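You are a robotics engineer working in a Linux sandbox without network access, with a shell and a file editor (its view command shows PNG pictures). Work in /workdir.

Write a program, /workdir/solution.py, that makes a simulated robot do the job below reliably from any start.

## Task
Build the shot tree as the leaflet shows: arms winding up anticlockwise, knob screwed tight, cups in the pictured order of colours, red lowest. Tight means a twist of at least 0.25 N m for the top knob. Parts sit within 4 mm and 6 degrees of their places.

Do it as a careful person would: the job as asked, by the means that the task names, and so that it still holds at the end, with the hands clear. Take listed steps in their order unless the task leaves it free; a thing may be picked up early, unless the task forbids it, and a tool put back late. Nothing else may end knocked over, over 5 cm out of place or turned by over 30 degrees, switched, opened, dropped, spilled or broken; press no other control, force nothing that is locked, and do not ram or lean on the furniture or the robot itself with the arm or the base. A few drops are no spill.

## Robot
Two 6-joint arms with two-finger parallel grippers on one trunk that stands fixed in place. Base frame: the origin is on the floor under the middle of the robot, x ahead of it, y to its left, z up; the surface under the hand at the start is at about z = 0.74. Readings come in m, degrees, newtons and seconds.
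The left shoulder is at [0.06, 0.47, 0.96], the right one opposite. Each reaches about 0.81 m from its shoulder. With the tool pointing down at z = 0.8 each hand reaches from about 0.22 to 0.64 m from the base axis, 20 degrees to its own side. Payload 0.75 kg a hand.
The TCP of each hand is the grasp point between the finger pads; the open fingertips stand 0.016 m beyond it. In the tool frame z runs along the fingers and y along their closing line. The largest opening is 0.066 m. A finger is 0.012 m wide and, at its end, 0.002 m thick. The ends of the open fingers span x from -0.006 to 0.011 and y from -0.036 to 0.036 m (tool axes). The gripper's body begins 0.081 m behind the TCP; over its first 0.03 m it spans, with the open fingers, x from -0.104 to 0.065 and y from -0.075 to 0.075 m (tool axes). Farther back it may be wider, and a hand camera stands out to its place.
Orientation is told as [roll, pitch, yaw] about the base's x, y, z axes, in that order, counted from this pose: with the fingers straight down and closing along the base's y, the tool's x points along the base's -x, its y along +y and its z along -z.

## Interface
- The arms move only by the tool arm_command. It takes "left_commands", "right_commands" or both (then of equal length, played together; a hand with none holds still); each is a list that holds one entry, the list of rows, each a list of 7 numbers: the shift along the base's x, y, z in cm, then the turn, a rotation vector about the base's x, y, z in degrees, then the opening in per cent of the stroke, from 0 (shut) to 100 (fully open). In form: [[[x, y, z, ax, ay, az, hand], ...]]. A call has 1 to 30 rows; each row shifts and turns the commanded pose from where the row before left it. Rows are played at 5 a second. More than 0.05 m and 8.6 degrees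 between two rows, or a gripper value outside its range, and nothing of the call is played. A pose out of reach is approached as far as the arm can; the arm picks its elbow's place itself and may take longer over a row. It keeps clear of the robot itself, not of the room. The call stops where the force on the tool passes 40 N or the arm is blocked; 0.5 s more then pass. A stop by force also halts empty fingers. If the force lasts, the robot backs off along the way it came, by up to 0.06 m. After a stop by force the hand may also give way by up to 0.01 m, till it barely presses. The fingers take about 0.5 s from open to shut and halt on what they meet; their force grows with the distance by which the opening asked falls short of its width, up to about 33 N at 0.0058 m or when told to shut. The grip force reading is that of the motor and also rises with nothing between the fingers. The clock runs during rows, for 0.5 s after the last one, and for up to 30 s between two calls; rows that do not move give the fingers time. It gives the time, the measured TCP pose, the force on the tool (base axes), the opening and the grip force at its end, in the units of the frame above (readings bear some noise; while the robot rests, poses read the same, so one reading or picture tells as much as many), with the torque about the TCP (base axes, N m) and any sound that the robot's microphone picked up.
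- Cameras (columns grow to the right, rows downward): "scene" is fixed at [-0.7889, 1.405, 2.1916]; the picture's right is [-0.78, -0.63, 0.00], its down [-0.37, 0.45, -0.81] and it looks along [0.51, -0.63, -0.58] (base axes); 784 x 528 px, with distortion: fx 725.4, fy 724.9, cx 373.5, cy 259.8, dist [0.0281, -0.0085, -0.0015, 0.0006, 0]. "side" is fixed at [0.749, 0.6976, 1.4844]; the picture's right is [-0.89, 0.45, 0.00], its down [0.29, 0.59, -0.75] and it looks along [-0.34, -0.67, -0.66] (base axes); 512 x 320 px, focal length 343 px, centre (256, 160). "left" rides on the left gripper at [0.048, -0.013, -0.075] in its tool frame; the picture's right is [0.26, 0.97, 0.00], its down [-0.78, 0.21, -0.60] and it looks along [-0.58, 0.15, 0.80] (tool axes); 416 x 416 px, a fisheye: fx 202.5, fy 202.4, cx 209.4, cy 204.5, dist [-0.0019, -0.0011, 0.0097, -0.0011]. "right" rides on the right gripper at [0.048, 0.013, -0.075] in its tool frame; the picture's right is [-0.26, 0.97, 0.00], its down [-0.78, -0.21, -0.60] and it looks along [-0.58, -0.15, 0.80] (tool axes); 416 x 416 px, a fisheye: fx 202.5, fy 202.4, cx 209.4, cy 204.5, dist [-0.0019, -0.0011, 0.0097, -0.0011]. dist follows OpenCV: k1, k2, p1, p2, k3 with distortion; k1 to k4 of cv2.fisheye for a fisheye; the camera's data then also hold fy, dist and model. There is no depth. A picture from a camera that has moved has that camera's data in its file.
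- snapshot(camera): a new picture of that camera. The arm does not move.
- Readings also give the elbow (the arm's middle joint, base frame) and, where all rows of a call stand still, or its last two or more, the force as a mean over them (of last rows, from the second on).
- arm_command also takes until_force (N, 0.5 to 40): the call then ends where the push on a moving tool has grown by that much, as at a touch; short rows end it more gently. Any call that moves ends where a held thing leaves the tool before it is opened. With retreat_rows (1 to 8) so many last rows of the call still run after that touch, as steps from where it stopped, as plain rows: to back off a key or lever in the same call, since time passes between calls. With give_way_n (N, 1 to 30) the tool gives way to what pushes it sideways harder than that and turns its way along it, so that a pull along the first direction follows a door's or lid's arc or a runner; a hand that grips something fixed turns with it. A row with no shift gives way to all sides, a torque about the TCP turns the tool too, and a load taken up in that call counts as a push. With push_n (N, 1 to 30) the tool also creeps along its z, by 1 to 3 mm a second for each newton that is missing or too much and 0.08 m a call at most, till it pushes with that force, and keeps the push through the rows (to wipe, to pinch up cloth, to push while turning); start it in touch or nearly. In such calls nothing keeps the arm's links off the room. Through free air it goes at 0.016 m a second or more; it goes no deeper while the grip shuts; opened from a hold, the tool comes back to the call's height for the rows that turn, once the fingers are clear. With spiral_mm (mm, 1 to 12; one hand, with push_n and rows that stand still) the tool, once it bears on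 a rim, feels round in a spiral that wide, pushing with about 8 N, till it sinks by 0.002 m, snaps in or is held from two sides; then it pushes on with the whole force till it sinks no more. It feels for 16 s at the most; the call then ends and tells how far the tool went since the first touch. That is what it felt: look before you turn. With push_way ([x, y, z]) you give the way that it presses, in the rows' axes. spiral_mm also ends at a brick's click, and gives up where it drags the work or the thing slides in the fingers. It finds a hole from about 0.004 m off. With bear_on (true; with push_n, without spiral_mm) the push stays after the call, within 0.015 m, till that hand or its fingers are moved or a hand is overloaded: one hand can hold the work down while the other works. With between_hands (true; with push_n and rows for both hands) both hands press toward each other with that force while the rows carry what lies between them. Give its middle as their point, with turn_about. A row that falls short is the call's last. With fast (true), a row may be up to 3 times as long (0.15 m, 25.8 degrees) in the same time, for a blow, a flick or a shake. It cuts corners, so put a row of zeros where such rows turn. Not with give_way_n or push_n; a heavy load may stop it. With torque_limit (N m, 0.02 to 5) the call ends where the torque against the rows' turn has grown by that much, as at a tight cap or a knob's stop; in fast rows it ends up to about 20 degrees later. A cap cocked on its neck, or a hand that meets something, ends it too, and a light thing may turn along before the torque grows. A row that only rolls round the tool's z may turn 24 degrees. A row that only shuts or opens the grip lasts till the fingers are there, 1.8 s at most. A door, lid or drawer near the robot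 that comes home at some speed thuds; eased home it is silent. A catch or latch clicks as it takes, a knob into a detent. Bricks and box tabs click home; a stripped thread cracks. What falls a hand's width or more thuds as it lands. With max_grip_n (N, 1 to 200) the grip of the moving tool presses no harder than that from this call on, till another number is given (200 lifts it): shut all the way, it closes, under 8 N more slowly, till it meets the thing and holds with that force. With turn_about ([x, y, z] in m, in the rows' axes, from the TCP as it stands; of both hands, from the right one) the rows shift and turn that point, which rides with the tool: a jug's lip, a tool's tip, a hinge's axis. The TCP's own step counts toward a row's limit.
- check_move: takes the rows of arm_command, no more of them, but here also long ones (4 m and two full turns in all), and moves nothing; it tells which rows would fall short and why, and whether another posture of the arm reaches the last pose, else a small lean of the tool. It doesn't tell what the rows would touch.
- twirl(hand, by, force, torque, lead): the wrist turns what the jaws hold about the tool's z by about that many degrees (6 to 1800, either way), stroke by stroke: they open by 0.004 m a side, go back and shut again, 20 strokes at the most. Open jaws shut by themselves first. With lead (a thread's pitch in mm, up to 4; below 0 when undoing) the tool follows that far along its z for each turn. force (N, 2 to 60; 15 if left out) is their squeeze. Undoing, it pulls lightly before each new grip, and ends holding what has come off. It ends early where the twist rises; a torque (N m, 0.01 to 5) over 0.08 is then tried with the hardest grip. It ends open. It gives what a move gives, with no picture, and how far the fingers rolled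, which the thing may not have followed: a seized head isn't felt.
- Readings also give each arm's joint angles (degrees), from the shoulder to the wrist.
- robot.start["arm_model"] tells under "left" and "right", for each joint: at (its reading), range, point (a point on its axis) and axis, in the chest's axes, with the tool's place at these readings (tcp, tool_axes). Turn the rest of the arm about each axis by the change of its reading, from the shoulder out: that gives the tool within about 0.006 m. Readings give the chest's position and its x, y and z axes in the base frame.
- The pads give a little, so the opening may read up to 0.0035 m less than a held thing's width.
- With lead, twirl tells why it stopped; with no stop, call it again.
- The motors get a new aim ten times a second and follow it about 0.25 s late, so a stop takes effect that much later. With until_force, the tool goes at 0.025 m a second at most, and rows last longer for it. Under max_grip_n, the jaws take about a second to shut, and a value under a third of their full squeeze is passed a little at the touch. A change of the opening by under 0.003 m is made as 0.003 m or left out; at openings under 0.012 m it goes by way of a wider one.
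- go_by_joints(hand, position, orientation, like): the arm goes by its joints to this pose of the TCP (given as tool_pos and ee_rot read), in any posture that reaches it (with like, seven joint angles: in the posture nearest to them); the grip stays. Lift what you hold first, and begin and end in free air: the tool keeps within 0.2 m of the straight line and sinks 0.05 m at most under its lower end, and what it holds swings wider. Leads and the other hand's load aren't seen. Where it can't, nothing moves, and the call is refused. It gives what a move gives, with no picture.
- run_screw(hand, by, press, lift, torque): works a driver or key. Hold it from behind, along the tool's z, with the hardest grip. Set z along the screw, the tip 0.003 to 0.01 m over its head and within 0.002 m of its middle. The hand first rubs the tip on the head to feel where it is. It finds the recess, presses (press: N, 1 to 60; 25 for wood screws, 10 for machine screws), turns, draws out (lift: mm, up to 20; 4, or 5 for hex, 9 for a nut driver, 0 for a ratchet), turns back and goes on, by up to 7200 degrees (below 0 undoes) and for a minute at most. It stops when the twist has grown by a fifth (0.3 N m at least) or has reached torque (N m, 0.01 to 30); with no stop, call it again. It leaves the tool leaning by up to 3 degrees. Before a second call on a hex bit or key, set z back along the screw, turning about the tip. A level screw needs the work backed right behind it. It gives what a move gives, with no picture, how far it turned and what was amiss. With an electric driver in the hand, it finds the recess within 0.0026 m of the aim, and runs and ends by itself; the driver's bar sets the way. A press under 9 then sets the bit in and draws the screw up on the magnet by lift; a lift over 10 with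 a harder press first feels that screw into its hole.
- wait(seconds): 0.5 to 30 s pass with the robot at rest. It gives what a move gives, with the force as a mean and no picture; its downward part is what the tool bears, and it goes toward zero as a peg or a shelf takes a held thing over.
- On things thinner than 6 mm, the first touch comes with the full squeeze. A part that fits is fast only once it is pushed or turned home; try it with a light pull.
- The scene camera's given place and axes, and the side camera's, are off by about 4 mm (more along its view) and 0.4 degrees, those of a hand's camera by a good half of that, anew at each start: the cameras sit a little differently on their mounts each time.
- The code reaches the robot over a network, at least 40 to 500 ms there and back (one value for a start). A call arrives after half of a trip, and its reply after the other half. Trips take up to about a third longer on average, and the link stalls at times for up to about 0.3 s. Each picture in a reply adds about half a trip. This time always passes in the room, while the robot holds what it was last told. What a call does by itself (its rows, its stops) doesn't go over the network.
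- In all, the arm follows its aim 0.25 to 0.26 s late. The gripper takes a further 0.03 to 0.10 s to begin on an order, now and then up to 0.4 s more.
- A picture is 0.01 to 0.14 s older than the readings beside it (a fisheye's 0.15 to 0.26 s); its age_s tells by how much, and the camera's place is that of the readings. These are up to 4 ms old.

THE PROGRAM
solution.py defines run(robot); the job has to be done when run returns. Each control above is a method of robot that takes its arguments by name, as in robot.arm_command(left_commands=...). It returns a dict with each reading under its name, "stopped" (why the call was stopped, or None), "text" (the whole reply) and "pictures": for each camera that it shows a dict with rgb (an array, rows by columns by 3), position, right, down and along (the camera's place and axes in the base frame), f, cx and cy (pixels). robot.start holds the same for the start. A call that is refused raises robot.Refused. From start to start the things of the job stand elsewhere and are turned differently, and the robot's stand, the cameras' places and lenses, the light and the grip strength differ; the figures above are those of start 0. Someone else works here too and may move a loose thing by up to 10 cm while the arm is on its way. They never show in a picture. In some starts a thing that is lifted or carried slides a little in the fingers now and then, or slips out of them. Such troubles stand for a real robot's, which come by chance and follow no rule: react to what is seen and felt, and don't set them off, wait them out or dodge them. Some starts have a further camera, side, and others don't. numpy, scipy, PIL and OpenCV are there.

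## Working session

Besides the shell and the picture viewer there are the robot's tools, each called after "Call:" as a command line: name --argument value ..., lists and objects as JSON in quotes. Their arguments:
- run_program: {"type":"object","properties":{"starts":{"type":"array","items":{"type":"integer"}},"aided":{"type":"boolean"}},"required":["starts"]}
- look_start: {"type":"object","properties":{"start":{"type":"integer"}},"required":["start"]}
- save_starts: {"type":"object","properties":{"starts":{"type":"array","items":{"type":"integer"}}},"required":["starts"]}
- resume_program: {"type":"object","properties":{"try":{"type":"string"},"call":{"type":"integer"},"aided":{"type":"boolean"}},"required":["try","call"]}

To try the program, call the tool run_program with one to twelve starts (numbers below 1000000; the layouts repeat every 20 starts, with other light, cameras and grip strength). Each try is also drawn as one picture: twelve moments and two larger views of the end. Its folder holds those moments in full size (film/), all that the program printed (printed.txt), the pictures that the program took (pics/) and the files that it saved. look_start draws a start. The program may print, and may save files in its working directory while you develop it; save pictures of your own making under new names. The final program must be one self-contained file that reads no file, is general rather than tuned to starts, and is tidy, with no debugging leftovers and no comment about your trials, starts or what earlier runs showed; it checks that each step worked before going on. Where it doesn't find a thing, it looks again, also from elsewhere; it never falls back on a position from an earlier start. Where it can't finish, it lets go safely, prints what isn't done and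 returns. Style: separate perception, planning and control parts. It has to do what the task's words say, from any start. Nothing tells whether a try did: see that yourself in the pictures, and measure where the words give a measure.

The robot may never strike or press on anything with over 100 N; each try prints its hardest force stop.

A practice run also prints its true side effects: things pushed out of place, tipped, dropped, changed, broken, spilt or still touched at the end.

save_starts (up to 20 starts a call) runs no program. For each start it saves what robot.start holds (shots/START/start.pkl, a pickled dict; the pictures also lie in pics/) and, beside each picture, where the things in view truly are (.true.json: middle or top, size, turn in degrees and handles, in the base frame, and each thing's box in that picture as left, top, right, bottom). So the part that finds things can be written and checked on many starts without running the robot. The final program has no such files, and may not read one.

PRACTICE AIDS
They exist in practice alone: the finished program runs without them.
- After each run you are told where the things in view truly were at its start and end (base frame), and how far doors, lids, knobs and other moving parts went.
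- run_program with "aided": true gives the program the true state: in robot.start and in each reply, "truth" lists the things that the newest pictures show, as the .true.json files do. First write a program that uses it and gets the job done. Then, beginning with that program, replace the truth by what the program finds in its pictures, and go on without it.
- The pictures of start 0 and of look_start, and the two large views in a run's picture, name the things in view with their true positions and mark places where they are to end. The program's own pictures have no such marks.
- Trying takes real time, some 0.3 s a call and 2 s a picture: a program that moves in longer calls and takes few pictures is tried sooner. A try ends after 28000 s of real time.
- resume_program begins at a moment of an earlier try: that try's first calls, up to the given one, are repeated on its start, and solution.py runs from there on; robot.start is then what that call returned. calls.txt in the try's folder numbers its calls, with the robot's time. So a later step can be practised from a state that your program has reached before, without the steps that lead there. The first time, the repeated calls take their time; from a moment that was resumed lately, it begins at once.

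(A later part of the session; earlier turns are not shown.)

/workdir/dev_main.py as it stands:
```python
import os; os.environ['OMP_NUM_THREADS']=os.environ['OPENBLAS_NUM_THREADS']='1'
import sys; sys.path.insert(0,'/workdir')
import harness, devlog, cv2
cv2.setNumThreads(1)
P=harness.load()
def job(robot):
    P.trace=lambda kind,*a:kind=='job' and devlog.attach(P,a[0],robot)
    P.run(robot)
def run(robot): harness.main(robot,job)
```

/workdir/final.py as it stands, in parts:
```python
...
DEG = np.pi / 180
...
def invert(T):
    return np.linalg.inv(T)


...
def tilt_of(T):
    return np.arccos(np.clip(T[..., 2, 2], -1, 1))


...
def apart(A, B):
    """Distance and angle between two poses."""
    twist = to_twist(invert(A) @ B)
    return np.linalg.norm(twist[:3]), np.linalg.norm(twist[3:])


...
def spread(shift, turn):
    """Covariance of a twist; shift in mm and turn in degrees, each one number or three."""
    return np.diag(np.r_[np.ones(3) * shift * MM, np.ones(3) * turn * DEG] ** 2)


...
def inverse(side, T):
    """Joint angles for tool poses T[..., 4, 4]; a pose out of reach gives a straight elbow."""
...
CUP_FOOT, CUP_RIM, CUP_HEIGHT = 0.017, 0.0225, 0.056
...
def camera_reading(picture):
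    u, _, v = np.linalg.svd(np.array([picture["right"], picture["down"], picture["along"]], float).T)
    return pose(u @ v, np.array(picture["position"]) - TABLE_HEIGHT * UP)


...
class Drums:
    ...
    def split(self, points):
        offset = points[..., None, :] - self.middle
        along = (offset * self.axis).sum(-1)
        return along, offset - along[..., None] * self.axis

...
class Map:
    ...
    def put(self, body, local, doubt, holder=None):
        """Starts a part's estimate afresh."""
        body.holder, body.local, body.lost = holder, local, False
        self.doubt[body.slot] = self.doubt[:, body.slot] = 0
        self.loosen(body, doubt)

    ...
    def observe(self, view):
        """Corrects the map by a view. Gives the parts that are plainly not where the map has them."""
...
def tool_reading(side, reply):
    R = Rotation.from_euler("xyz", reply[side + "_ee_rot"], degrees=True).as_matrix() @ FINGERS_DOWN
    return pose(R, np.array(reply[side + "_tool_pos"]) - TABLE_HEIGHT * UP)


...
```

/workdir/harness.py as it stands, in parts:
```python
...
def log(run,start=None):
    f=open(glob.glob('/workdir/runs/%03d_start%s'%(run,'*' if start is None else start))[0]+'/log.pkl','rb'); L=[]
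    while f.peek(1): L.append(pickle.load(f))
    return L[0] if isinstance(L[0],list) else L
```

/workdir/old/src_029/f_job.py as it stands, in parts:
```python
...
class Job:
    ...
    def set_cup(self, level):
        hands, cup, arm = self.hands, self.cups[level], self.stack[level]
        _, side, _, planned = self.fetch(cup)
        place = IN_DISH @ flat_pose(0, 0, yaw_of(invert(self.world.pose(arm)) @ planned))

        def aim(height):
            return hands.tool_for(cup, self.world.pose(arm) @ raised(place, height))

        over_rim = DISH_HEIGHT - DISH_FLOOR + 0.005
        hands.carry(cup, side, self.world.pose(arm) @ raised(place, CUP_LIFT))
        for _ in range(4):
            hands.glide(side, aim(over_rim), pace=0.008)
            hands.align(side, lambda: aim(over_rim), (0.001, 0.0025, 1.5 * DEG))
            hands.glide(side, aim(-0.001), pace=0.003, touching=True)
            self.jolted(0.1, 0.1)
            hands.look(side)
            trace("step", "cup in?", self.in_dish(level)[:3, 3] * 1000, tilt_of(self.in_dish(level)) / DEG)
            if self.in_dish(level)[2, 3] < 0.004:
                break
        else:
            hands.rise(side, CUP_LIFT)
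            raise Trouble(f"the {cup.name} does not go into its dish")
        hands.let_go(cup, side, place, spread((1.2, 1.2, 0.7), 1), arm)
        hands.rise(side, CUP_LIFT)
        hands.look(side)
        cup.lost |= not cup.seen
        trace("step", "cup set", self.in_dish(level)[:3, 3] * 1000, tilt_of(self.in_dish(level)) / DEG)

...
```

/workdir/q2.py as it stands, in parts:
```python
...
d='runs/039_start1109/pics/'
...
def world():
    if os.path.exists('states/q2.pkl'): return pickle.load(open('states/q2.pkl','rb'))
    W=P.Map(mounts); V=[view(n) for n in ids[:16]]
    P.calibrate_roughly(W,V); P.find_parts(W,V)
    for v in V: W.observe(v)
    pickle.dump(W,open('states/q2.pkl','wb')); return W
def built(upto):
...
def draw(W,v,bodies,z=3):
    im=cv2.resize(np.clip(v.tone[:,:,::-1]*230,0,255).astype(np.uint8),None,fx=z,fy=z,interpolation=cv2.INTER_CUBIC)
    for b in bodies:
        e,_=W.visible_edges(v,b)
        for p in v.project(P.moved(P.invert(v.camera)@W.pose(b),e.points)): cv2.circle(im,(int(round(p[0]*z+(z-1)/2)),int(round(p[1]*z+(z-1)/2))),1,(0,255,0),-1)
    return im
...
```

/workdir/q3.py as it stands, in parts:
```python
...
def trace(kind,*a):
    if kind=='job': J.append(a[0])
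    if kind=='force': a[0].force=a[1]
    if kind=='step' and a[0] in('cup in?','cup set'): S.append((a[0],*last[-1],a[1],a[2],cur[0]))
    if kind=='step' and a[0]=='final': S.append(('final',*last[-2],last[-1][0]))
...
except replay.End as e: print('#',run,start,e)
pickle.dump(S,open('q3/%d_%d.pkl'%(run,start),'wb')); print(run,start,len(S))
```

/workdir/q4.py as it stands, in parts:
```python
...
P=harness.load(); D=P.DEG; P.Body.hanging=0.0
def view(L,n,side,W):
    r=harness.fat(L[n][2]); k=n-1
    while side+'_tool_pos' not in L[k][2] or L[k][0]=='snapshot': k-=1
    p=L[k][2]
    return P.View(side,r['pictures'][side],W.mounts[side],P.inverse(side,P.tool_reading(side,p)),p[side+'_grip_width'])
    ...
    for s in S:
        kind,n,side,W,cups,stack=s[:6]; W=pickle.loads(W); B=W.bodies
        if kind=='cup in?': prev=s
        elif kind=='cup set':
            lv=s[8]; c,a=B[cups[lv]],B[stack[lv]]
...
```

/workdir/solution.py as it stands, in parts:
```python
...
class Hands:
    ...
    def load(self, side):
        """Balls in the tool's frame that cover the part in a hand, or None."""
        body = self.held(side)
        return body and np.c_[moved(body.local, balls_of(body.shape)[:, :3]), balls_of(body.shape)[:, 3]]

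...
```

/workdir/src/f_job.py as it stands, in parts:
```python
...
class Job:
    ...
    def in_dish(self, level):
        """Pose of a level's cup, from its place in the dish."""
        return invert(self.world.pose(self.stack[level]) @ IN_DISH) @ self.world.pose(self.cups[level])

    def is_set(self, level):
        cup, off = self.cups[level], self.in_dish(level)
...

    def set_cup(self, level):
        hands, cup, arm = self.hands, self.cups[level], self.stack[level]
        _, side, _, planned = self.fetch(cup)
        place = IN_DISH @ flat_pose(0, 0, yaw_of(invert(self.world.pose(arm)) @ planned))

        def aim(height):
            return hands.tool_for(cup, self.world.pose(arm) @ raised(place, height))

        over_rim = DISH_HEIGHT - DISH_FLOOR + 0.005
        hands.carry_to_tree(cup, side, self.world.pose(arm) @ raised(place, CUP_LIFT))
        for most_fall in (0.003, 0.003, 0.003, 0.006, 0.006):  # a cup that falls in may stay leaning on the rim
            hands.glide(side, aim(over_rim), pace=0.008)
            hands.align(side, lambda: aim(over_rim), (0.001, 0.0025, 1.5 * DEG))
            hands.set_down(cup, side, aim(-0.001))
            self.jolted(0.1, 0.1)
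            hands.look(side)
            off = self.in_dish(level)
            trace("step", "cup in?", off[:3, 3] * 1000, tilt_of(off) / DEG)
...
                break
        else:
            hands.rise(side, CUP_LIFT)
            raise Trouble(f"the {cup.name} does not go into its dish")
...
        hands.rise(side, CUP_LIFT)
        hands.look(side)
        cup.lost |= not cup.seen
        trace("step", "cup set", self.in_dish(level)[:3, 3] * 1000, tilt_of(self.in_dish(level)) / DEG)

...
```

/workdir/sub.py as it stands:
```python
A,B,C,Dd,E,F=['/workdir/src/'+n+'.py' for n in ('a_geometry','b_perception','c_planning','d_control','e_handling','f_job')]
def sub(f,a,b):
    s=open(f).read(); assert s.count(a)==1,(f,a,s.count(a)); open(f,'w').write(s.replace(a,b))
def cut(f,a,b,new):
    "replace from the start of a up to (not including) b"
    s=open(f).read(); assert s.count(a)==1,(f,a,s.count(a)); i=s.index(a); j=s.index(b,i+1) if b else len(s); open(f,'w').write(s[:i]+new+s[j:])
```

Call:
resume_program --try "039_start1109" --call 782 --aided true

```text
start 1109: the program crashed; ended at 1674 s after 0 calls; force stops 0; side effects: none; picture: runs/041_start1109/film.png
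truly, at the start (base frame, m): tree arm middle [0.26, -0.119, 0.75], turned -114.0 degrees; red shot cup middle [0.392, -0.548, 0.768], turned -44.0 degrees; tree arm middle [0.272, -0.334, 0.75], turned -96.0 degrees; orange shot cup middle [0.501, 0.292, 0.768], turned -30.0 degrees; tree arm middle [0.316, 0.112, 0.75], turned 145.0 degrees; yellow shot cup middle [0.604, -0.429, 0.768], turned 47.0 degrees; tree arm middle [0.356, -0.231, 0.75], turned -93.0 degrees; green shot cup middle [0.311, 0.246, 0.768], turned -142.0 degrees; tree arm middle [0.428, 0.382, 0.75], turned -168.0 degrees; teal shot cup middle [0.499, -0.419, 0.768], turned -177.0 degrees; tree arm middle [0.547, -0.211, 0.75], turned 103.0 degrees; blue shot cup middle [0.555, 0.182, 0.768], turned 88.0 degrees; tree arm middle [0.662, 0.109, 0.75], turned -106.0 degrees; purple shot cup middle [0.43, -0.198, 0.768], turned -81.0 degrees; tree arm middle [0.612, -0.036, 0.75], turned -169.0 degrees; pink shot cup middle [0.296, 0.385, 0.768], turned -91.0 degrees
truly, at the end (base frame, m): tree arm middle [0.379, -0.024, 0.805], turned 134.0 degrees; red shot cup middle [0.417, 0.037, 0.806], turned 105.0 degrees; tree arm middle [0.378, -0.096, 0.847], turned -136.0 degrees; orange shot cup middle [0.348, 0.009, 0.827], turned -166.0 degrees; tree arm middle [0.467, -0.062, 0.91], turned -2.0 degrees; yellow shot cup middle [0.317, -0.06, 0.848], turned -44.0 degrees; tree arm middle [0.416, -0.009, 0.784], turned 90.0 degrees; green shot cup middle [0.345, -0.128, 0.869], turned 157.0 degrees; tree arm middle [0.451, -0.098, 0.889], turned -47.0 degrees; teal shot cup middle [0.413, -0.158, 0.89], turned 122.0 degrees; tree arm middle [0.364, -0.06, 0.826], turned 179.0 degrees;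 blue shot cup middle [0.481, -0.133, 0.911], turned 160.0 degrees; tree arm middle [0.453, -0.025, 0.931], turned 42.0 degrees; purple shot cup middle [0.513, -0.064, 0.934], turned -141.0 degrees; tree arm middle [0.414, -0.112, 0.868], turned -91.0 degrees; pink shot cup middle [0.487, 0.006, 0.953], turned 132.0 degrees
Traceback (most recent call last):
  File "solution.py", line 5, in <module>
    here=os.getcwd(); os.chdir('/workdir'); import q2; W,arms,cups=q2.built(8); os.chdir(here)
                                                                   ~~~~~~~~^^^
  File "/workdir/q2.py", line 24, in built
    for k in range(upto): W.put(cups[k],P.IN_DISH,P.spread((1.2,1.2,.7),1),arms[k])
                                ~~~~^^^
IndexError: list index out of range
```

```bash
cd /workdir; cp final.py solution.py; cut -c1-200 $(ls -d runs/* | tail -1)/out.txt
```

```text
cut: runs/041_start1109/out.txt: No such file or directory
```

```bash
cd /workdir; python3 - <<'EOF'
s=open('q2.py').read()
s=s.replace("    if os.path.exists('states/q2.pkl'): return pickle.load(open('states/q2.pkl','rb'))\n","    if os.path.exists('states/q2.pkl'):\n        W=pickle.load(open('states/q2.pkl','rb'))\n        for b in W.bodies: b.shape=getattr(P,b.shape.name.upper())\n        return W\n")
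open('q2.py','w').write(s)
s=open('q4.py').read()
s=s.replace("B=W.bodies\n","B=W.bodies\n        for b in B: b.shape=getattr(P,b.shape.name.upper())\n")
open('q4.py','w').write(s)
EOF
python3 -c "import dev_wedge" && cp dev_wedge.py solution.py
```

```text
(no output)
```

Call:
resume_program --try "039_start1109" --call 782 --aided true

```text
start 1109: the program ran to its end; ended at 1724 s after 29 calls; force stops 0; side effects: none; picture: runs/042_start1109/film.png
truly, at the start (base frame, m): tree arm middle [0.26, -0.119, 0.75], turned -114.0 degrees; red shot cup middle [0.392, -0.548, 0.768], turned -44.0 degrees; tree arm middle [0.272, -0.334, 0.75], turned -96.0 degrees; orange shot cup middle [0.501, 0.292, 0.768], turned -30.0 degrees; tree arm middle [0.316, 0.112, 0.75], turned 145.0 degrees; yellow shot cup middle [0.604, -0.429, 0.768], turned 47.0 degrees; tree arm middle [0.356, -0.231, 0.75], turned -93.0 degrees; green shot cup middle [0.311, 0.246, 0.768], turned -142.0 degrees; tree arm middle [0.428, 0.382, 0.75], turned -168.0 degrees; teal shot cup middle [0.499, -0.419, 0.768], turned -177.0 degrees; tree arm middle [0.547, -0.211, 0.75], turned 103.0 degrees; blue shot cup middle [0.555, 0.182, 0.768], turned 88.0 degrees; tree arm middle [0.662, 0.109, 0.75], turned -106.0 degrees; purple shot cup middle [0.43, -0.198, 0.768], turned -81.0 degrees; tree arm middle [0.612, -0.036, 0.75], turned -169.0 degrees; pink shot cup middle [0.296, 0.385, 0.768], turned -91.0 degrees
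truly, at the end (base frame, m): tree arm middle [0.379, -0.024, 0.805], turned 134.0 degrees; red shot cup middle [0.417, 0.037, 0.806], turned 105.0 degrees; tree arm middle [0.378, -0.096, 0.847], turned -136.0 degrees; orange shot cup middle [0.348, 0.009, 0.827], turned -166.0 degrees; tree arm middle [0.467, -0.062, 0.91], turned -2.0 degrees; yellow shot cup middle [0.317, -0.06, 0.848], turned -44.0 degrees; tree arm middle [0.416, -0.009, 0.784], turned 90.0 degrees; green shot cup middle [0.345, -0.128, 0.869], turned 157.0 degrees; tree arm middle [0.451, -0.098, 0.889], turned -47.0 degrees; teal shot cup middle [0.413, -0.158, 0.89], turned 122.0 degrees; tree arm middle [0.364, -0.06, 0.826], turned 179.0 degrees; blue shot cup middle [0.481, -0.133, 0.911], turned 160.0 degrees; tree arm middle [0.453, -0.025, 0.931], turned 42.0 degrees; purple shot cup middle [0.513, -0.063, 0.932], turned -140.0 degrees; tree arm middle [0.414, -0.112, 0.868], turned -91.0 degrees; pink shot cup middle [0.487, 0.006, 0.953], turned 132.0 degrees
The shot []
calls 30 real 39 cpu 3
```

```bash
cd /workdir; cp final.py solution.py; cut -c1-200 $(ls -d runs/* | tail -1)/out.txt; python3 q4.py | head -8
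```

```text
   travel c4 r [-0.12  0.12 -0.47 -0.03  0.37 -0.14]
   look c5 tre:0.20/1.00/0 n 10
before [ 1.11 -0.26  1.48] 4.730792459827595 False
c5 ===== purple cup in its dish
c5 reach purple cup right tilt 30 below az 75 cost 0.0
   travel c6 r [ 0.08  0.23 -0.03 -0.06 -0.21 -0.18]
   look c7  n 8
   path c8 r at [513.61 -69.89 217.47] err [0.59 0.48 2.09] [0.12 0.02 0.12] F [2.3 1.3 0.7] T [-0.06  0.14  0.03] w 59.6
   look c9 pin:0.36/0.55/2 n 8
   align [1.12 1.63 0.48]
   grip 0.0428 0.043
   path c11 r at [513.5  -69.42 271.25] err [-0.18  0.27 -0.78] [-0.06  0.04 -0.06] F [-0.2  0.3  0. ] T [0.   0.05 0.03] w 42.8
   look c12 pur*:0.68/0.92/7 n 6
   travel c13 r [-0.06 -0.44 -0.38  0.12  0.48 -0.16]
   look c14 pur*:0.68/0.79/0 n 6
   path c15 r at [517.06 -70.91 223.27] err [ 1.02 -1.22 -7.56] [-0.37  0.32 -0.12] F [5.  3.8 0.2] T [-0.08  0.1   0.03] w 42.8
   look c16 pur*:0.50/0.93/0 n 8
   align [1.76 7.71 0.41]
   path c17 r at [516.22 -70.28 228.39] err [ 0.01 -0.77 -2.38] [ 0.02  0.19 -0.28] F [ 1.2  0.7 -0.5] T [-0.07  0.12  0.04] w 42.8
   look c18 pur*:0.70/0.87/0 n 7
   align [0.78 2.36 0.4 ]
   path c19 r at [516.17 -69.2  216.38] err [-0.07  0.24  1.58] [ 0.14 -0.06 -0.05] F [-2.9 -0.3 -2.1] T [ 0.08 -0.1  -0.05] w 42.8
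   look c20 pur*:0.46/0.98/0 n 9
c20 cup in? [0.05 0.19 1.05] 0.3207
   path c22 r at [516.81 -68.9  251.82] err [0.49 0.7  0.15] [ 0.19  0.1  -0.06] F [1.  1.5 0.9] T [-0.01  0.04  0.02] w 59.6
   look c23  n 6
c23 cup set [0.12 0.   0.29] 0.785
   travel c24 r [ 0.11  0.03 -0.36 -0.12  0.44  0.01]
   look c25 tre:0.21/1.00/0 n 16
   travel c26 r [ 0.16 -0.02 -0.1   0.13  0.2   0.06]
   look c27 tre:0.18/1.00/0 n 16
c27 final [ 0.54  0.1   0.34  0.23  0.22 -0.86 -0.71 -1.15] [1.16 0.   0.77 0.48 0.72 0.93 0.16 0.4 ]
   travel c28 r [ 0.1   0.07 -0.03  0.08 -0.05  0.1 ]
TRUE red shot cup [0.417, 0.037, 0.806] 0
TRUE orange shot cup [0.348, 0.009, 0.827] 0
TRUE yellow shot cup [0.317, -0.06, 0.848] 0
TRUE green shot cup [0.345, -0.128, 0.869] 0
TRUE teal shot cup [0.413, -0.158, 0.89] 0
TRUE blue shot cup [0.481, -0.133, 0.911] 0
TRUE purple shot cup [0.513, -0.063, 0.932] 0
TRUE pink shot cup [0.487, 0.006, 0.953] 0
The shot []
290 tilt [1.  1.4 1.8 2.2 2.5 5.8] sd [0.6 0.7 3.5] unseen 1
[[ 29.  202.  765.    7.   -0.8  -1.8   0.5   0.6  -2.   -2.1   1.6   5.8   1.1   1.    nan   nan]
 [ 29.  206.  625.    7.   -0.7  -0.3   3.9   0.8   0.9  -0.7   2.4   3.6   0.6   1.    3.3   0.5]
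 [ 31.  406.  773.    6.   -0.3  -0.8   1.4   1.3  -0.6   0.6   0.6   2.8   0.7   1.    1.1   0.8]
 [ 29.  204.  560.    5.   -1.3   0.2   1.5   0.5   0.   -0.4   1.4   2.6   0.6   1.    1.8   1.4]
 [ 35.  800.  958.    7.    0.3  -1.1   0.7   0.1   0.4   1.6   0.3   2.6   0.7   1.    1.6   1.4]
 [ 35.  801.  638.    6.    0.7  -1.8   0.7   0.2   0.2   0.7   0.5   2.6   0.7   1.    1.8   0.7]
 [ 29.  208.  828.    7.   -0.1  -0.2   3.1   0.6   0.4  -0.3   1.8   2.5   0.6   1.    2.6   0.5]
```

```bash
cd /workdir; python3 - <<'EOF'
import numpy as np
np.set_printoptions(precision=2,suppress=True,linewidth=200)
R=np.load('q3/rows.npy')
for N in (R[R[:,0]>=30],R[R[:,0]<30]):
    g=N[:,10]+17*np.radians(N[:,11]); print(len(N),np.percentile(g,(0,50,90,99,100)))
print(R[R[:,13]==0])
EOF
cat > ed8.py <<'EOF'
from sub import *
sub(F,'''    def is_set(self, level):
        cup, off = self.cups[level], self.in_dish(level)
        return not cup.lost and np.hypot(*off[:2, 3]) < 0.0035 and abs(off[2, 3]) < 0.003 and tilt_of(off) < 4 * DEG
''','''    def off_floor(self, level):
        """How high the upper edge of a cup's foot is over the floor of its dish."""
        off = self.in_dish(level)
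        return off[2, 3] + CUP_FOOT * tilt_of(off)

    def is_set(self, level):
        off = self.in_dish(level)
        return (not self.cups[level].lost and np.hypot(*off[:2, 3]) < 0.0035 and tilt_of(off) < 4 * DEG
                and abs(self.off_floor(level)) < 0.0025)
''')
sub(F,'''            off = self.in_dish(level)
            trace("step", "cup in?", off[:3, 3] * 1000, tilt_of(off) / DEG)
            if off[2, 3] + CUP_FOOT * tilt_of(off) < most_fall:
''','''            trace("step", "cup in?", self.in_dish(level)[:3, 3] * 1000, tilt_of(self.in_dish(level)) / DEG)
            if self.off_floor(level) < most_fall:
''')
EOF
PYTHONPATH=. python3 ed8.py; sed -n '/# ---- Cups/,/# ---- The whole/p' src/f_job.py; grep -n -B8 -A8 "^c762 cup in\|^c765 cup set" runs/029_start202/out.txt | cut -c1-200 | head -40
```

```text
218 [-0.59  0.64  1.01  1.46  3.41]
72 [-0.67  0.82  2.09  3.37  3.52]
[[ 35.   802.   774.     6.     0.85   0.75   4.64   0.53   0.    -0.     0.     0.     3.5    0.     1.55   1.45]]
    # ---- Cups ----

    def in_dish(self, level):
        """Pose of a level's cup, from its place in the dish."""
        return invert(self.world.pose(self.stack[level]) @ IN_DISH) @ self.world.pose(self.cups[level])

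    def off_floor(self, level):
        """How high the upper edge of a cup's foot is over the floor of its dish."""
        off = self.in_dish(level)
        return off[2, 3] + CUP_FOOT * tilt_of(off)

    def is_set(self, level):
        off = self.in_dish(level)
        return (not self.cups[level].lost and np.hypot(*off[:2, 3]) < 0.0035 and tilt_of(off) < 4 * DEG
                and abs(self.off_floor(level)) < 0.0025)

    def set_cup(self, level):
        hands, cup, arm = self.hands, self.cups[level], self.stack[level]
        _, side, _, planned = self.fetch(cup)
        place = IN_DISH @ flat_pose(0, 0, yaw_of(invert(self.world.pose(arm)) @ planned))

        def aim(height):
            return hands.tool_for(cup, self.world.pose(arm) @ raised(place, height))

        over_rim = DISH_HEIGHT - DISH_FLOOR + 0.005
        hands.carry_to_tree(cup, side, self.world.pose(arm) @ raised(place, CUP_LIFT))
        for most_fall in (0.003, 0.003, 0.003, 0.006, 0.006):  # a cup that falls in may stay leaning on the rim
            hands.glide(side, aim(over_rim), pace=0.008)
            hands.align(side, lambda: aim(over_rim), (0.001, 0.0025, 1.5 * DEG))
            hands.set_down(cup, side, aim(-0.001))
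            self.jolted(0.1, 0.1)
            hands.look(side)
            trace("step", "cup in?", self.in_dish(level)[:3, 3] * 1000, tilt_of(self.in_dish(level)) / DEG)
            if self.off_floor(level) < most_fall:
                break
        else:
            hands.rise(side, CUP_LIFT)
            raise Trouble(f"the {cup.name} does not go into its dish")
        hands.let_go(cup, side, place, spread((1.8, 1.8, 1.2), (3.5, 3.5, 1)), arm)
        hands.rise(side, CUP_LIFT)
        hands.look(side)
        cup.lost |= not cup.seen
        trace("step", "cup set", self.in_dish(level)[:3, 3] * 1000, tilt_of(self.in_dish(level)) / DEG)

    # ---- The whole ----
937-   path c757 l at [545.41  60.98 244.42] err [-1.4  -0.65  0.38] [-0.15  0.08  0.02] F [ 1.8 -3.2  0.5] T [0.06 0.08 0.  ] w 41.4
938-   look c758 tre:0.24/1.00/6 pin*:0.62/0.84/2 n 11
939-   align [1.47 0.75 0.59]
940-   path c759 l at [547.07  60.54 244.87] err [ 0.07 -1.05  0.92] [-0.09  0.04 -0.04] F [-3.3  2.7 -1.9] T [-0.03 -0.11  0.05] w 41.4
941-   look c760 tre:0.24/0.98/2 pin*:0.62/0.87/1 n 11
942-   align [0.96 0.61 0.33]
943-   path c761 l at [547.07  59.48 229.4 ] err [ 0.57 -1.8   1.4 ] [-0.39 -0.48 -0.11] F [ 0.3 -0.3  2.3] T [-0.11 -0.11  0.03] w 39.0
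944-   look c762 tre:0.22/1.00/2 pin*:0.36/0.31/4 n 11
945:c762 cup in? [-0.77 -1.81  0.47] 0.6009
946-   path c764 l at [545.36  61.27 266.16] err [-0.55  0.04  2.61] [-0.1  -0.21 -0.21] F [-4.3  3.5 -1.3] T [0.04 0.02 0.  ] w 55.8
947-   look c765 arm:0.62/0.46/12 tre:0.26/0.73/4 pin:0.77/0.31/5 n 11
948:c765 cup set [0. 0. 0.] 0.0
949-   path c766 l at [547.03  60.4  301.01] err [ 1.6  -0.39 -5.1 ] [0.04 0.17 0.11] F [ 6.6 -4.2  3.4] T [ 0.03  0.08 -0.04] w 55.8
950-c766 search pink cup
951-   travel c767 l [ 0.16 -0.25  0.24 -0.07 -0.07 -0.16]
952-   look c768 tre:0.31/1.00/2 n 16 LOST pink cup
953-   travel c770 l [-0.1   0.35 -0.01  0.03 -0.    0.29]
954-   look c771 arm:0.36/0.53/0 tre:0.26/1.00/0 n 14 LOST pink cup
955-   again pink cup []
956-   travel c772 l [-0.14  0.39 -0.87 -0.16  0.37 -0.1 ]
```

```bash
cd /workdir; grep -A14 "^c771 cup in" runs/035_start802/out.txt | cut -c1-200; cat > q5.py <<'EOF'
from q4 import *
import q2; q2.P=P
run,start,want=map(int,sys.argv[1:4])
S=pickle.load(open('q3/%d_%d.pkl'%(run,start),'rb')); L=harness.log(run,start); ims=[]
for s in S:
    if s[1]!=want: continue
    for doubt in (P.spread((1.2,1.2,.7),1),P.spread((1.8,1.8,1.2),(3.5,3.5,1))):
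        kind,n,side,W,cups,stack=s[:6]; W=pickle.loads(W); B=W.bodies
        for b in B: b.shape=getattr(P,b.shape.name.upper())
        c,a=B[cups[s[8]]],B[stack[s[8]]]; W.put(c,c.local,doubt,a); v=view(L,n,side,W)
        P.trace=lambda k,*a:k=='fit' and print(a[1].name,'share %.2f q %.2f s %.0f'%(a[3],a[4].quality,a[4].surprise),a[4].twist/np.r_[[1e-3]*3,[D]*3])
        W.observe(v); o=off(W,c,a); print(o[:3,3]*1000,P.tilt_of(o)/D); ims.append(q2.draw(W,v,[c,a],3)[100:900,250:1000])
cv2.imwrite('v/q5.png',np.hstack(ims))
EOF
python3 q5.py 35 802 774
```

```text
c771 cup in? [0.85 0.75 4.64] 0.5343
   path c773 r at [577.58  -4.9  249.17] err [ 2.5   2.25 -2.45] [ 0.34 -0.25  0.1 ] F [ 4.7  4.3 -0.1] T [-0.06  0.03  0.  ] w 58.7
   look c774 arm:0.44/0.33/5 arm:0.52/0.24/2 blu:0.33/0.43/2 kno:0.26/0.09/0 pur:0.75/0.23/7 n 5
c774 cup set [ 0. -0.  0.] 0.0
   path c775 r at [567.51 -12.89 271.61] err [-10.07  -7.99 -17.56] [-0.91  1.43  0.04] F [ 3.5  3.7 -0.3] T [-0.05  0.08  0.01] w 58.7
c775 search purple cup
   travel c777 r [ 0.13  1.07 -3.79  0.03  2.14  2.25]
   look c778 tre:0.16/1.00/0 n 11 LOST purple cup
   travel c779 r [-0.03 -0.14 -0.44  0.16  0.41  0.32]
   look c780 tre:0.34/1.00/0 n 11 LOST purple cup
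   again c780 purple cup | 1.36 q 0.96 c(98 0 33) tilt 0 up(-0.0 0.0) yaw 15 on | 1.08 q 0.68 c(98 7 35) tilt 41 up(-0.7 -0.0) yaw 90 on | 1.08 q 0.68 c(100 -4 41) tilt 27 up(-0.5 -0.0) yaw -88 on
c780 ===== pink cup in its dish
c780 reach pink cup left tilt 30 below az 15 cost 0.0
   travel c781 r [-0.42  0.1  -0.48  0.18  0.07 -0.41]
   travel c782 l [ 0.09  0.11  0.36  0.33  0.03 -0.61]
[ 0. -0.  0.] 8.537736462515939e-07
[ 0. -0.  0.] 8.537736462515939e-07
```

View /workdir/v/q5.png

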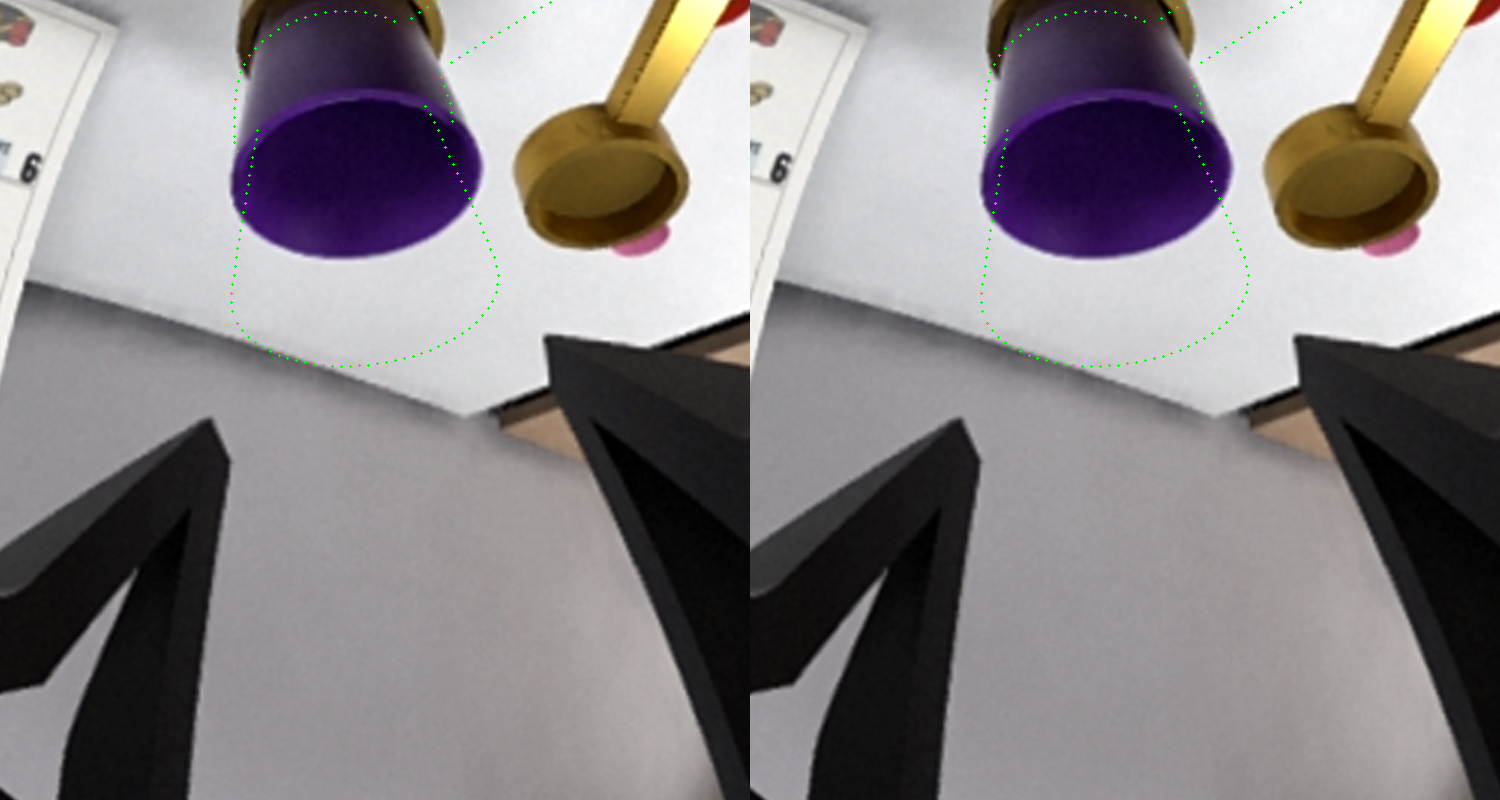

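```bash
cd /workdir; python3 - <<'EOF'
import harness,numpy as np
P=harness.load(); L=harness.log(35,802)
for n in range(769,781):
    name,k,r=L[n]
    print(n,name,r.get('time_s'),r.get('right_tool_pos'),r.get('right_ee_rot'),r.get('right_joint angles'),r.get('stopped'),[p['position'] for p in r['pictures'].values()], len(k.get('right_commands',[[]])[0]))
print(L[773][2]['text'][:900]); print(L[774][2]['text'][:600]); print(np.array(L[773][1]['right_commands'][0])); print(np.array(L[775][1]['right_commands'][0])); print(L[775][2]['text'][:500])
EOF
```

```text
769 snapshot None None None None None [array([ 0.51, -0.08,  0.99])] 0
770 arm_command 1439.5 [0.5682, -0.0187, 0.949] [-2.8, -33.7, 60.2] [39.0, 52.0, 0.0, 34.8, 10.2, 60.9, -22.8] None [] 8
771 snapshot None None None None None [array([ 0.51, -0.08,  0.98])] 0
772 arm_command 1441.6 [0.5682, -0.0183, 0.9499] [-2.6, -33.7, 60.1] [39.0, 52.0, 0.0, 34.6, 10.3, 61.1, -22.8] None [] 2
773 arm_command 1443.2 [0.5712, -0.0166, 0.9824] [-2.8, -34.1, 60.0] [39.0, 57.1, 0.0, 18.6, 9.4, 71.5, -20.6] None [] 5
774 snapshot None None None None None [array([ 0.52, -0.08,  1.02])] 0
775 arm_command 1445.6 [0.5611, -0.0249, 1.0051] [-1.9, -32.6, 59.4] [38.9, 55.9, 0.0, 15.9, 9.3, 76.9, -19.5] None [] 6
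776 arm_command 1452.4 [0.5517, -0.1763, 1.0554] [-7.1, 43.2, -86.4] [16.9, 46.5, 0.0, 28.6, 44.3, 98.7, 110.0] None [] 30
777 arm_command 1455.2 [0.5424, -0.2154, 1.0832] [-44.2, 31.5, -133.2] [11.1, 44.0, 0.0, 32.2, 54.1, 104.1, 145.2] None [] 11
778 snapshot None None None None None [array([ 0.6 , -0.25,  1.15])] 0
779 arm_command 1461.0 [0.4939, -0.3047, 1.0809] [53.1, 32.7, 9.2] [2.0, 35.9, 0.0, 51.4, 57.2, 116.4, 25.3] None [] 24
780 snapshot None None None None None [array([ 0.49, -0.36,  1.15])] 0
time_s: 1443.2
left_tool_pos: [0.2924, 0.47, 1.1054]
left_ee_rot: [-0.1, -10.3, 0.1]
left_ft_force: [0.3, -0.4, 0.0]
left_ft_torque: [0.05, 0.03, -0.01]
left_grip_width: 0.0584
left_gripper_force: 0.1
left_joint angles: [-0.1, -30.0, 0.0, 109.9, 0.1, 89.8, 0.0]
left_elbow: [-0.038, 0.4699, 1.25]
right_tool_pos: [0.5712, -0.0166, 0.9824]
right_ee_rot: [-2.8, -34.1, 60.0]
right_ft_force: [4.7, 4.3, -0.1]
right_ft_torque: [-0.06, 0.03, 0.0]
right_grip_width: 0.0587
right_gripper_force: 0.1
right_joint angles: [39.0, 57.1, 0.0, 18.6, 9.4, 71.5, -20.6]
right_elbow: [0.2811, -0.291, 1.0731]
right joints allow a turn about the tool's z of: [190.0, -150.0]
chest position: [0.0, -0.0, 0.9601]
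chest axes: [[1.0, 0.0, 0.0], [0.0, 1.0, 0.0], [0.0, 0.0, 1.0]]
taken
[[ 0.12  0.09  0.13 -0.21  0.57  0.04 89.09]
 [-0.   -0.06  1.8  -0.03 -0.02 -0.15 89.09]
 [-0.   -0.03  0.84 -0.02 -0.01 -0.09 89.09]
 [ 0.    0.    0.    0.    0.    0.   89.09]
 [-0.09 -0.01  1.38  0.81 -0.96  0.2  89.09]]
[[ 0.16  0.05 -0.96 -0.66  0.8  -0.29 89.09]
 [-0.59 -0.49  4.44  1.69 -2.1  -0.03 89.09]
 [-0.41 -0.34  1.18 -0.01  0.02 -0.03 89.09]
 [-0.17 -0.14  0.47 -0.01  0.01 -0.01 89.09]
 [ 0.    0.    0.    0.    0.    0.   89.09]
 [ 0.17  0.2  -1.78 -0.89  1.13  0.23 89.09]]
time_s: 1445.6
left_tool_pos: [0.2924, 0.4699, 1.1054]
left_ee_rot: [-0.1, -10.3, 0.1]
left_ft_force: [0.0, 0.4, 0.1]
left_ft_torque: [-0.02, 0.0, 0.0]
left_grip_width: 0.0584
left_gripper_force: 0.0
left_joint angles: [-0.1, -30.0, 0.0, 109.9, 0.1, 89.8, 0.0]
left_elbow: [-0.038, 0.4699, 1.25]
right_tool_pos: [0.5611, -0.0249, 1.0051]
right_ee_rot: [-1.9, -32.6, 59.4]
right_ft_force: [3.5, 3.7, -0.3]
right_ft_torque: [-0.05, 0.08, 0.01]
right_grip_width: 0.0587
right_gripper_force: 0.0
right_jo
```

```bash
cd /workdir; cat > q6.py <<'EOF'
import harness,numpy as np,glob
P=harness.load(); rows=[]
for d in sorted(glob.glob('runs/03[015]_*')):
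    run,start=int(d[5:8]),int(d.split('start')[1]); L=harness.log(run,start); s0=L[0][2]
    M={s:P.invert(P.tool_reading(s,s0))@P.camera_reading(s0['pictures'][s]) for s in P.SIDES}; last=s0
    for n,(name,k,r) in enumerate(L):
        if name=='arm_command': last=r
        elif name=='snapshot':
            s=k['camera']; T=P.tool_reading(s,last); a,b=P.apart(T,P.camera_reading(r['pictures'][s])@P.invert(M[s]))
            rows.append((run,start,n,a*1000,b/P.DEG,*P.inverse(s,T)/P.DEG))
R=np.array(rows); print(len(R),np.percentile(R[:,3],(50,90,99,99.9,100)),np.percentile(R[:,4],(50,90,99,99.9,100)))
np.set_printoptions(precision=1,suppress=True,linewidth=200); print(R[np.argsort(-R[:,3])[:20]])
EOF
python3 q6.py
```

```text
7582 [1.05 1.8  2.38 2.83 3.29] [0.11 0.2  0.31 0.42 0.53]
[[  31.   419.   706.     3.3    0.2   64.7   58.9   48.5   15.5   61.7  -58.9]
 [  35.   801.    56.     3.1    0.2   57.2   42.1   50.   -25.5   71.4 -116.3]
 [  30.   300.   110.     3.1    0.2   56.2   42.8   46.8  -24.2   74.9 -118.2]
 [  31.   419.   197.     2.9    0.5   32.8   53.    61.3   20.5   31.1  147.4]
 [  31.   417.   147.     2.9    0.2   58.7   40.8   58.8  -32.8   64.  -111.7]
 [  30.   309.    84.     2.9    0.2   36.2   61.4   49.5   17.6   47.2  -39.2]
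 [  31.   417.   121.     2.9    0.2   58.4   41.3   52.1  -30.8   70.3 -116.1]
 [  31.   417.   136.     2.8    0.2   58.8   40.5   55.5  -32.2   67.4 -113.5]
 [  30.   310.   228.     2.8    0.2   55.8   45.1   42.2  -21.1   77.8 -123.9]
 [  30.   300.   455.     2.8    0.4   40.7   41.6   49.6   24.7   71.3  -51.3]
 [  31.   406.   247.     2.8    0.4  -42.5   41.1   46.1  -24.3   70.7 -130.1]
 [  30.   315.   135.     2.8    0.2   41.1   38.8   54.4   24.3   67.   123.4]
 [  31.   417.   127.     2.7    0.2   58.5   41.    52.1  -30.3   70.1 -116. ]
 [  31.   417.   145.     2.7    0.3   58.7   40.6   56.2  -32.    66.6 -113.4]
 [  30.   311.   204.     2.7    0.2   45.3   30.8   68.9  -22.7   61.6 -130.7]
 [  35.   808.   603.     2.7    0.3   17.4   36.9   81.9   31.9   47.8  -80.6]
 [  31.   417.   151.     2.7    0.1   58.7   45.3   64.5  -36.    55.6 -105.1]
 [  35.   817.   358.     2.7    0.3   38.2   44.9   45.3   34.    76.4  -72.1]
 [  31.   417.   119.     2.6    0.2   58.6   41.8   45.   -29.8   76.4 -119.8]
 [  35.   808.   429.     2.6    0.3   38.7   44.1   47.2   33.    74.3  -75.2]]
```

```bash
cd /workdir; rm -rf old/src_043; cp -r src old/src_043; cp dev_main.py solution.py; python3 build.py | grep -v "top$"
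```

```text
once only: []
lines 2258 long: []
```

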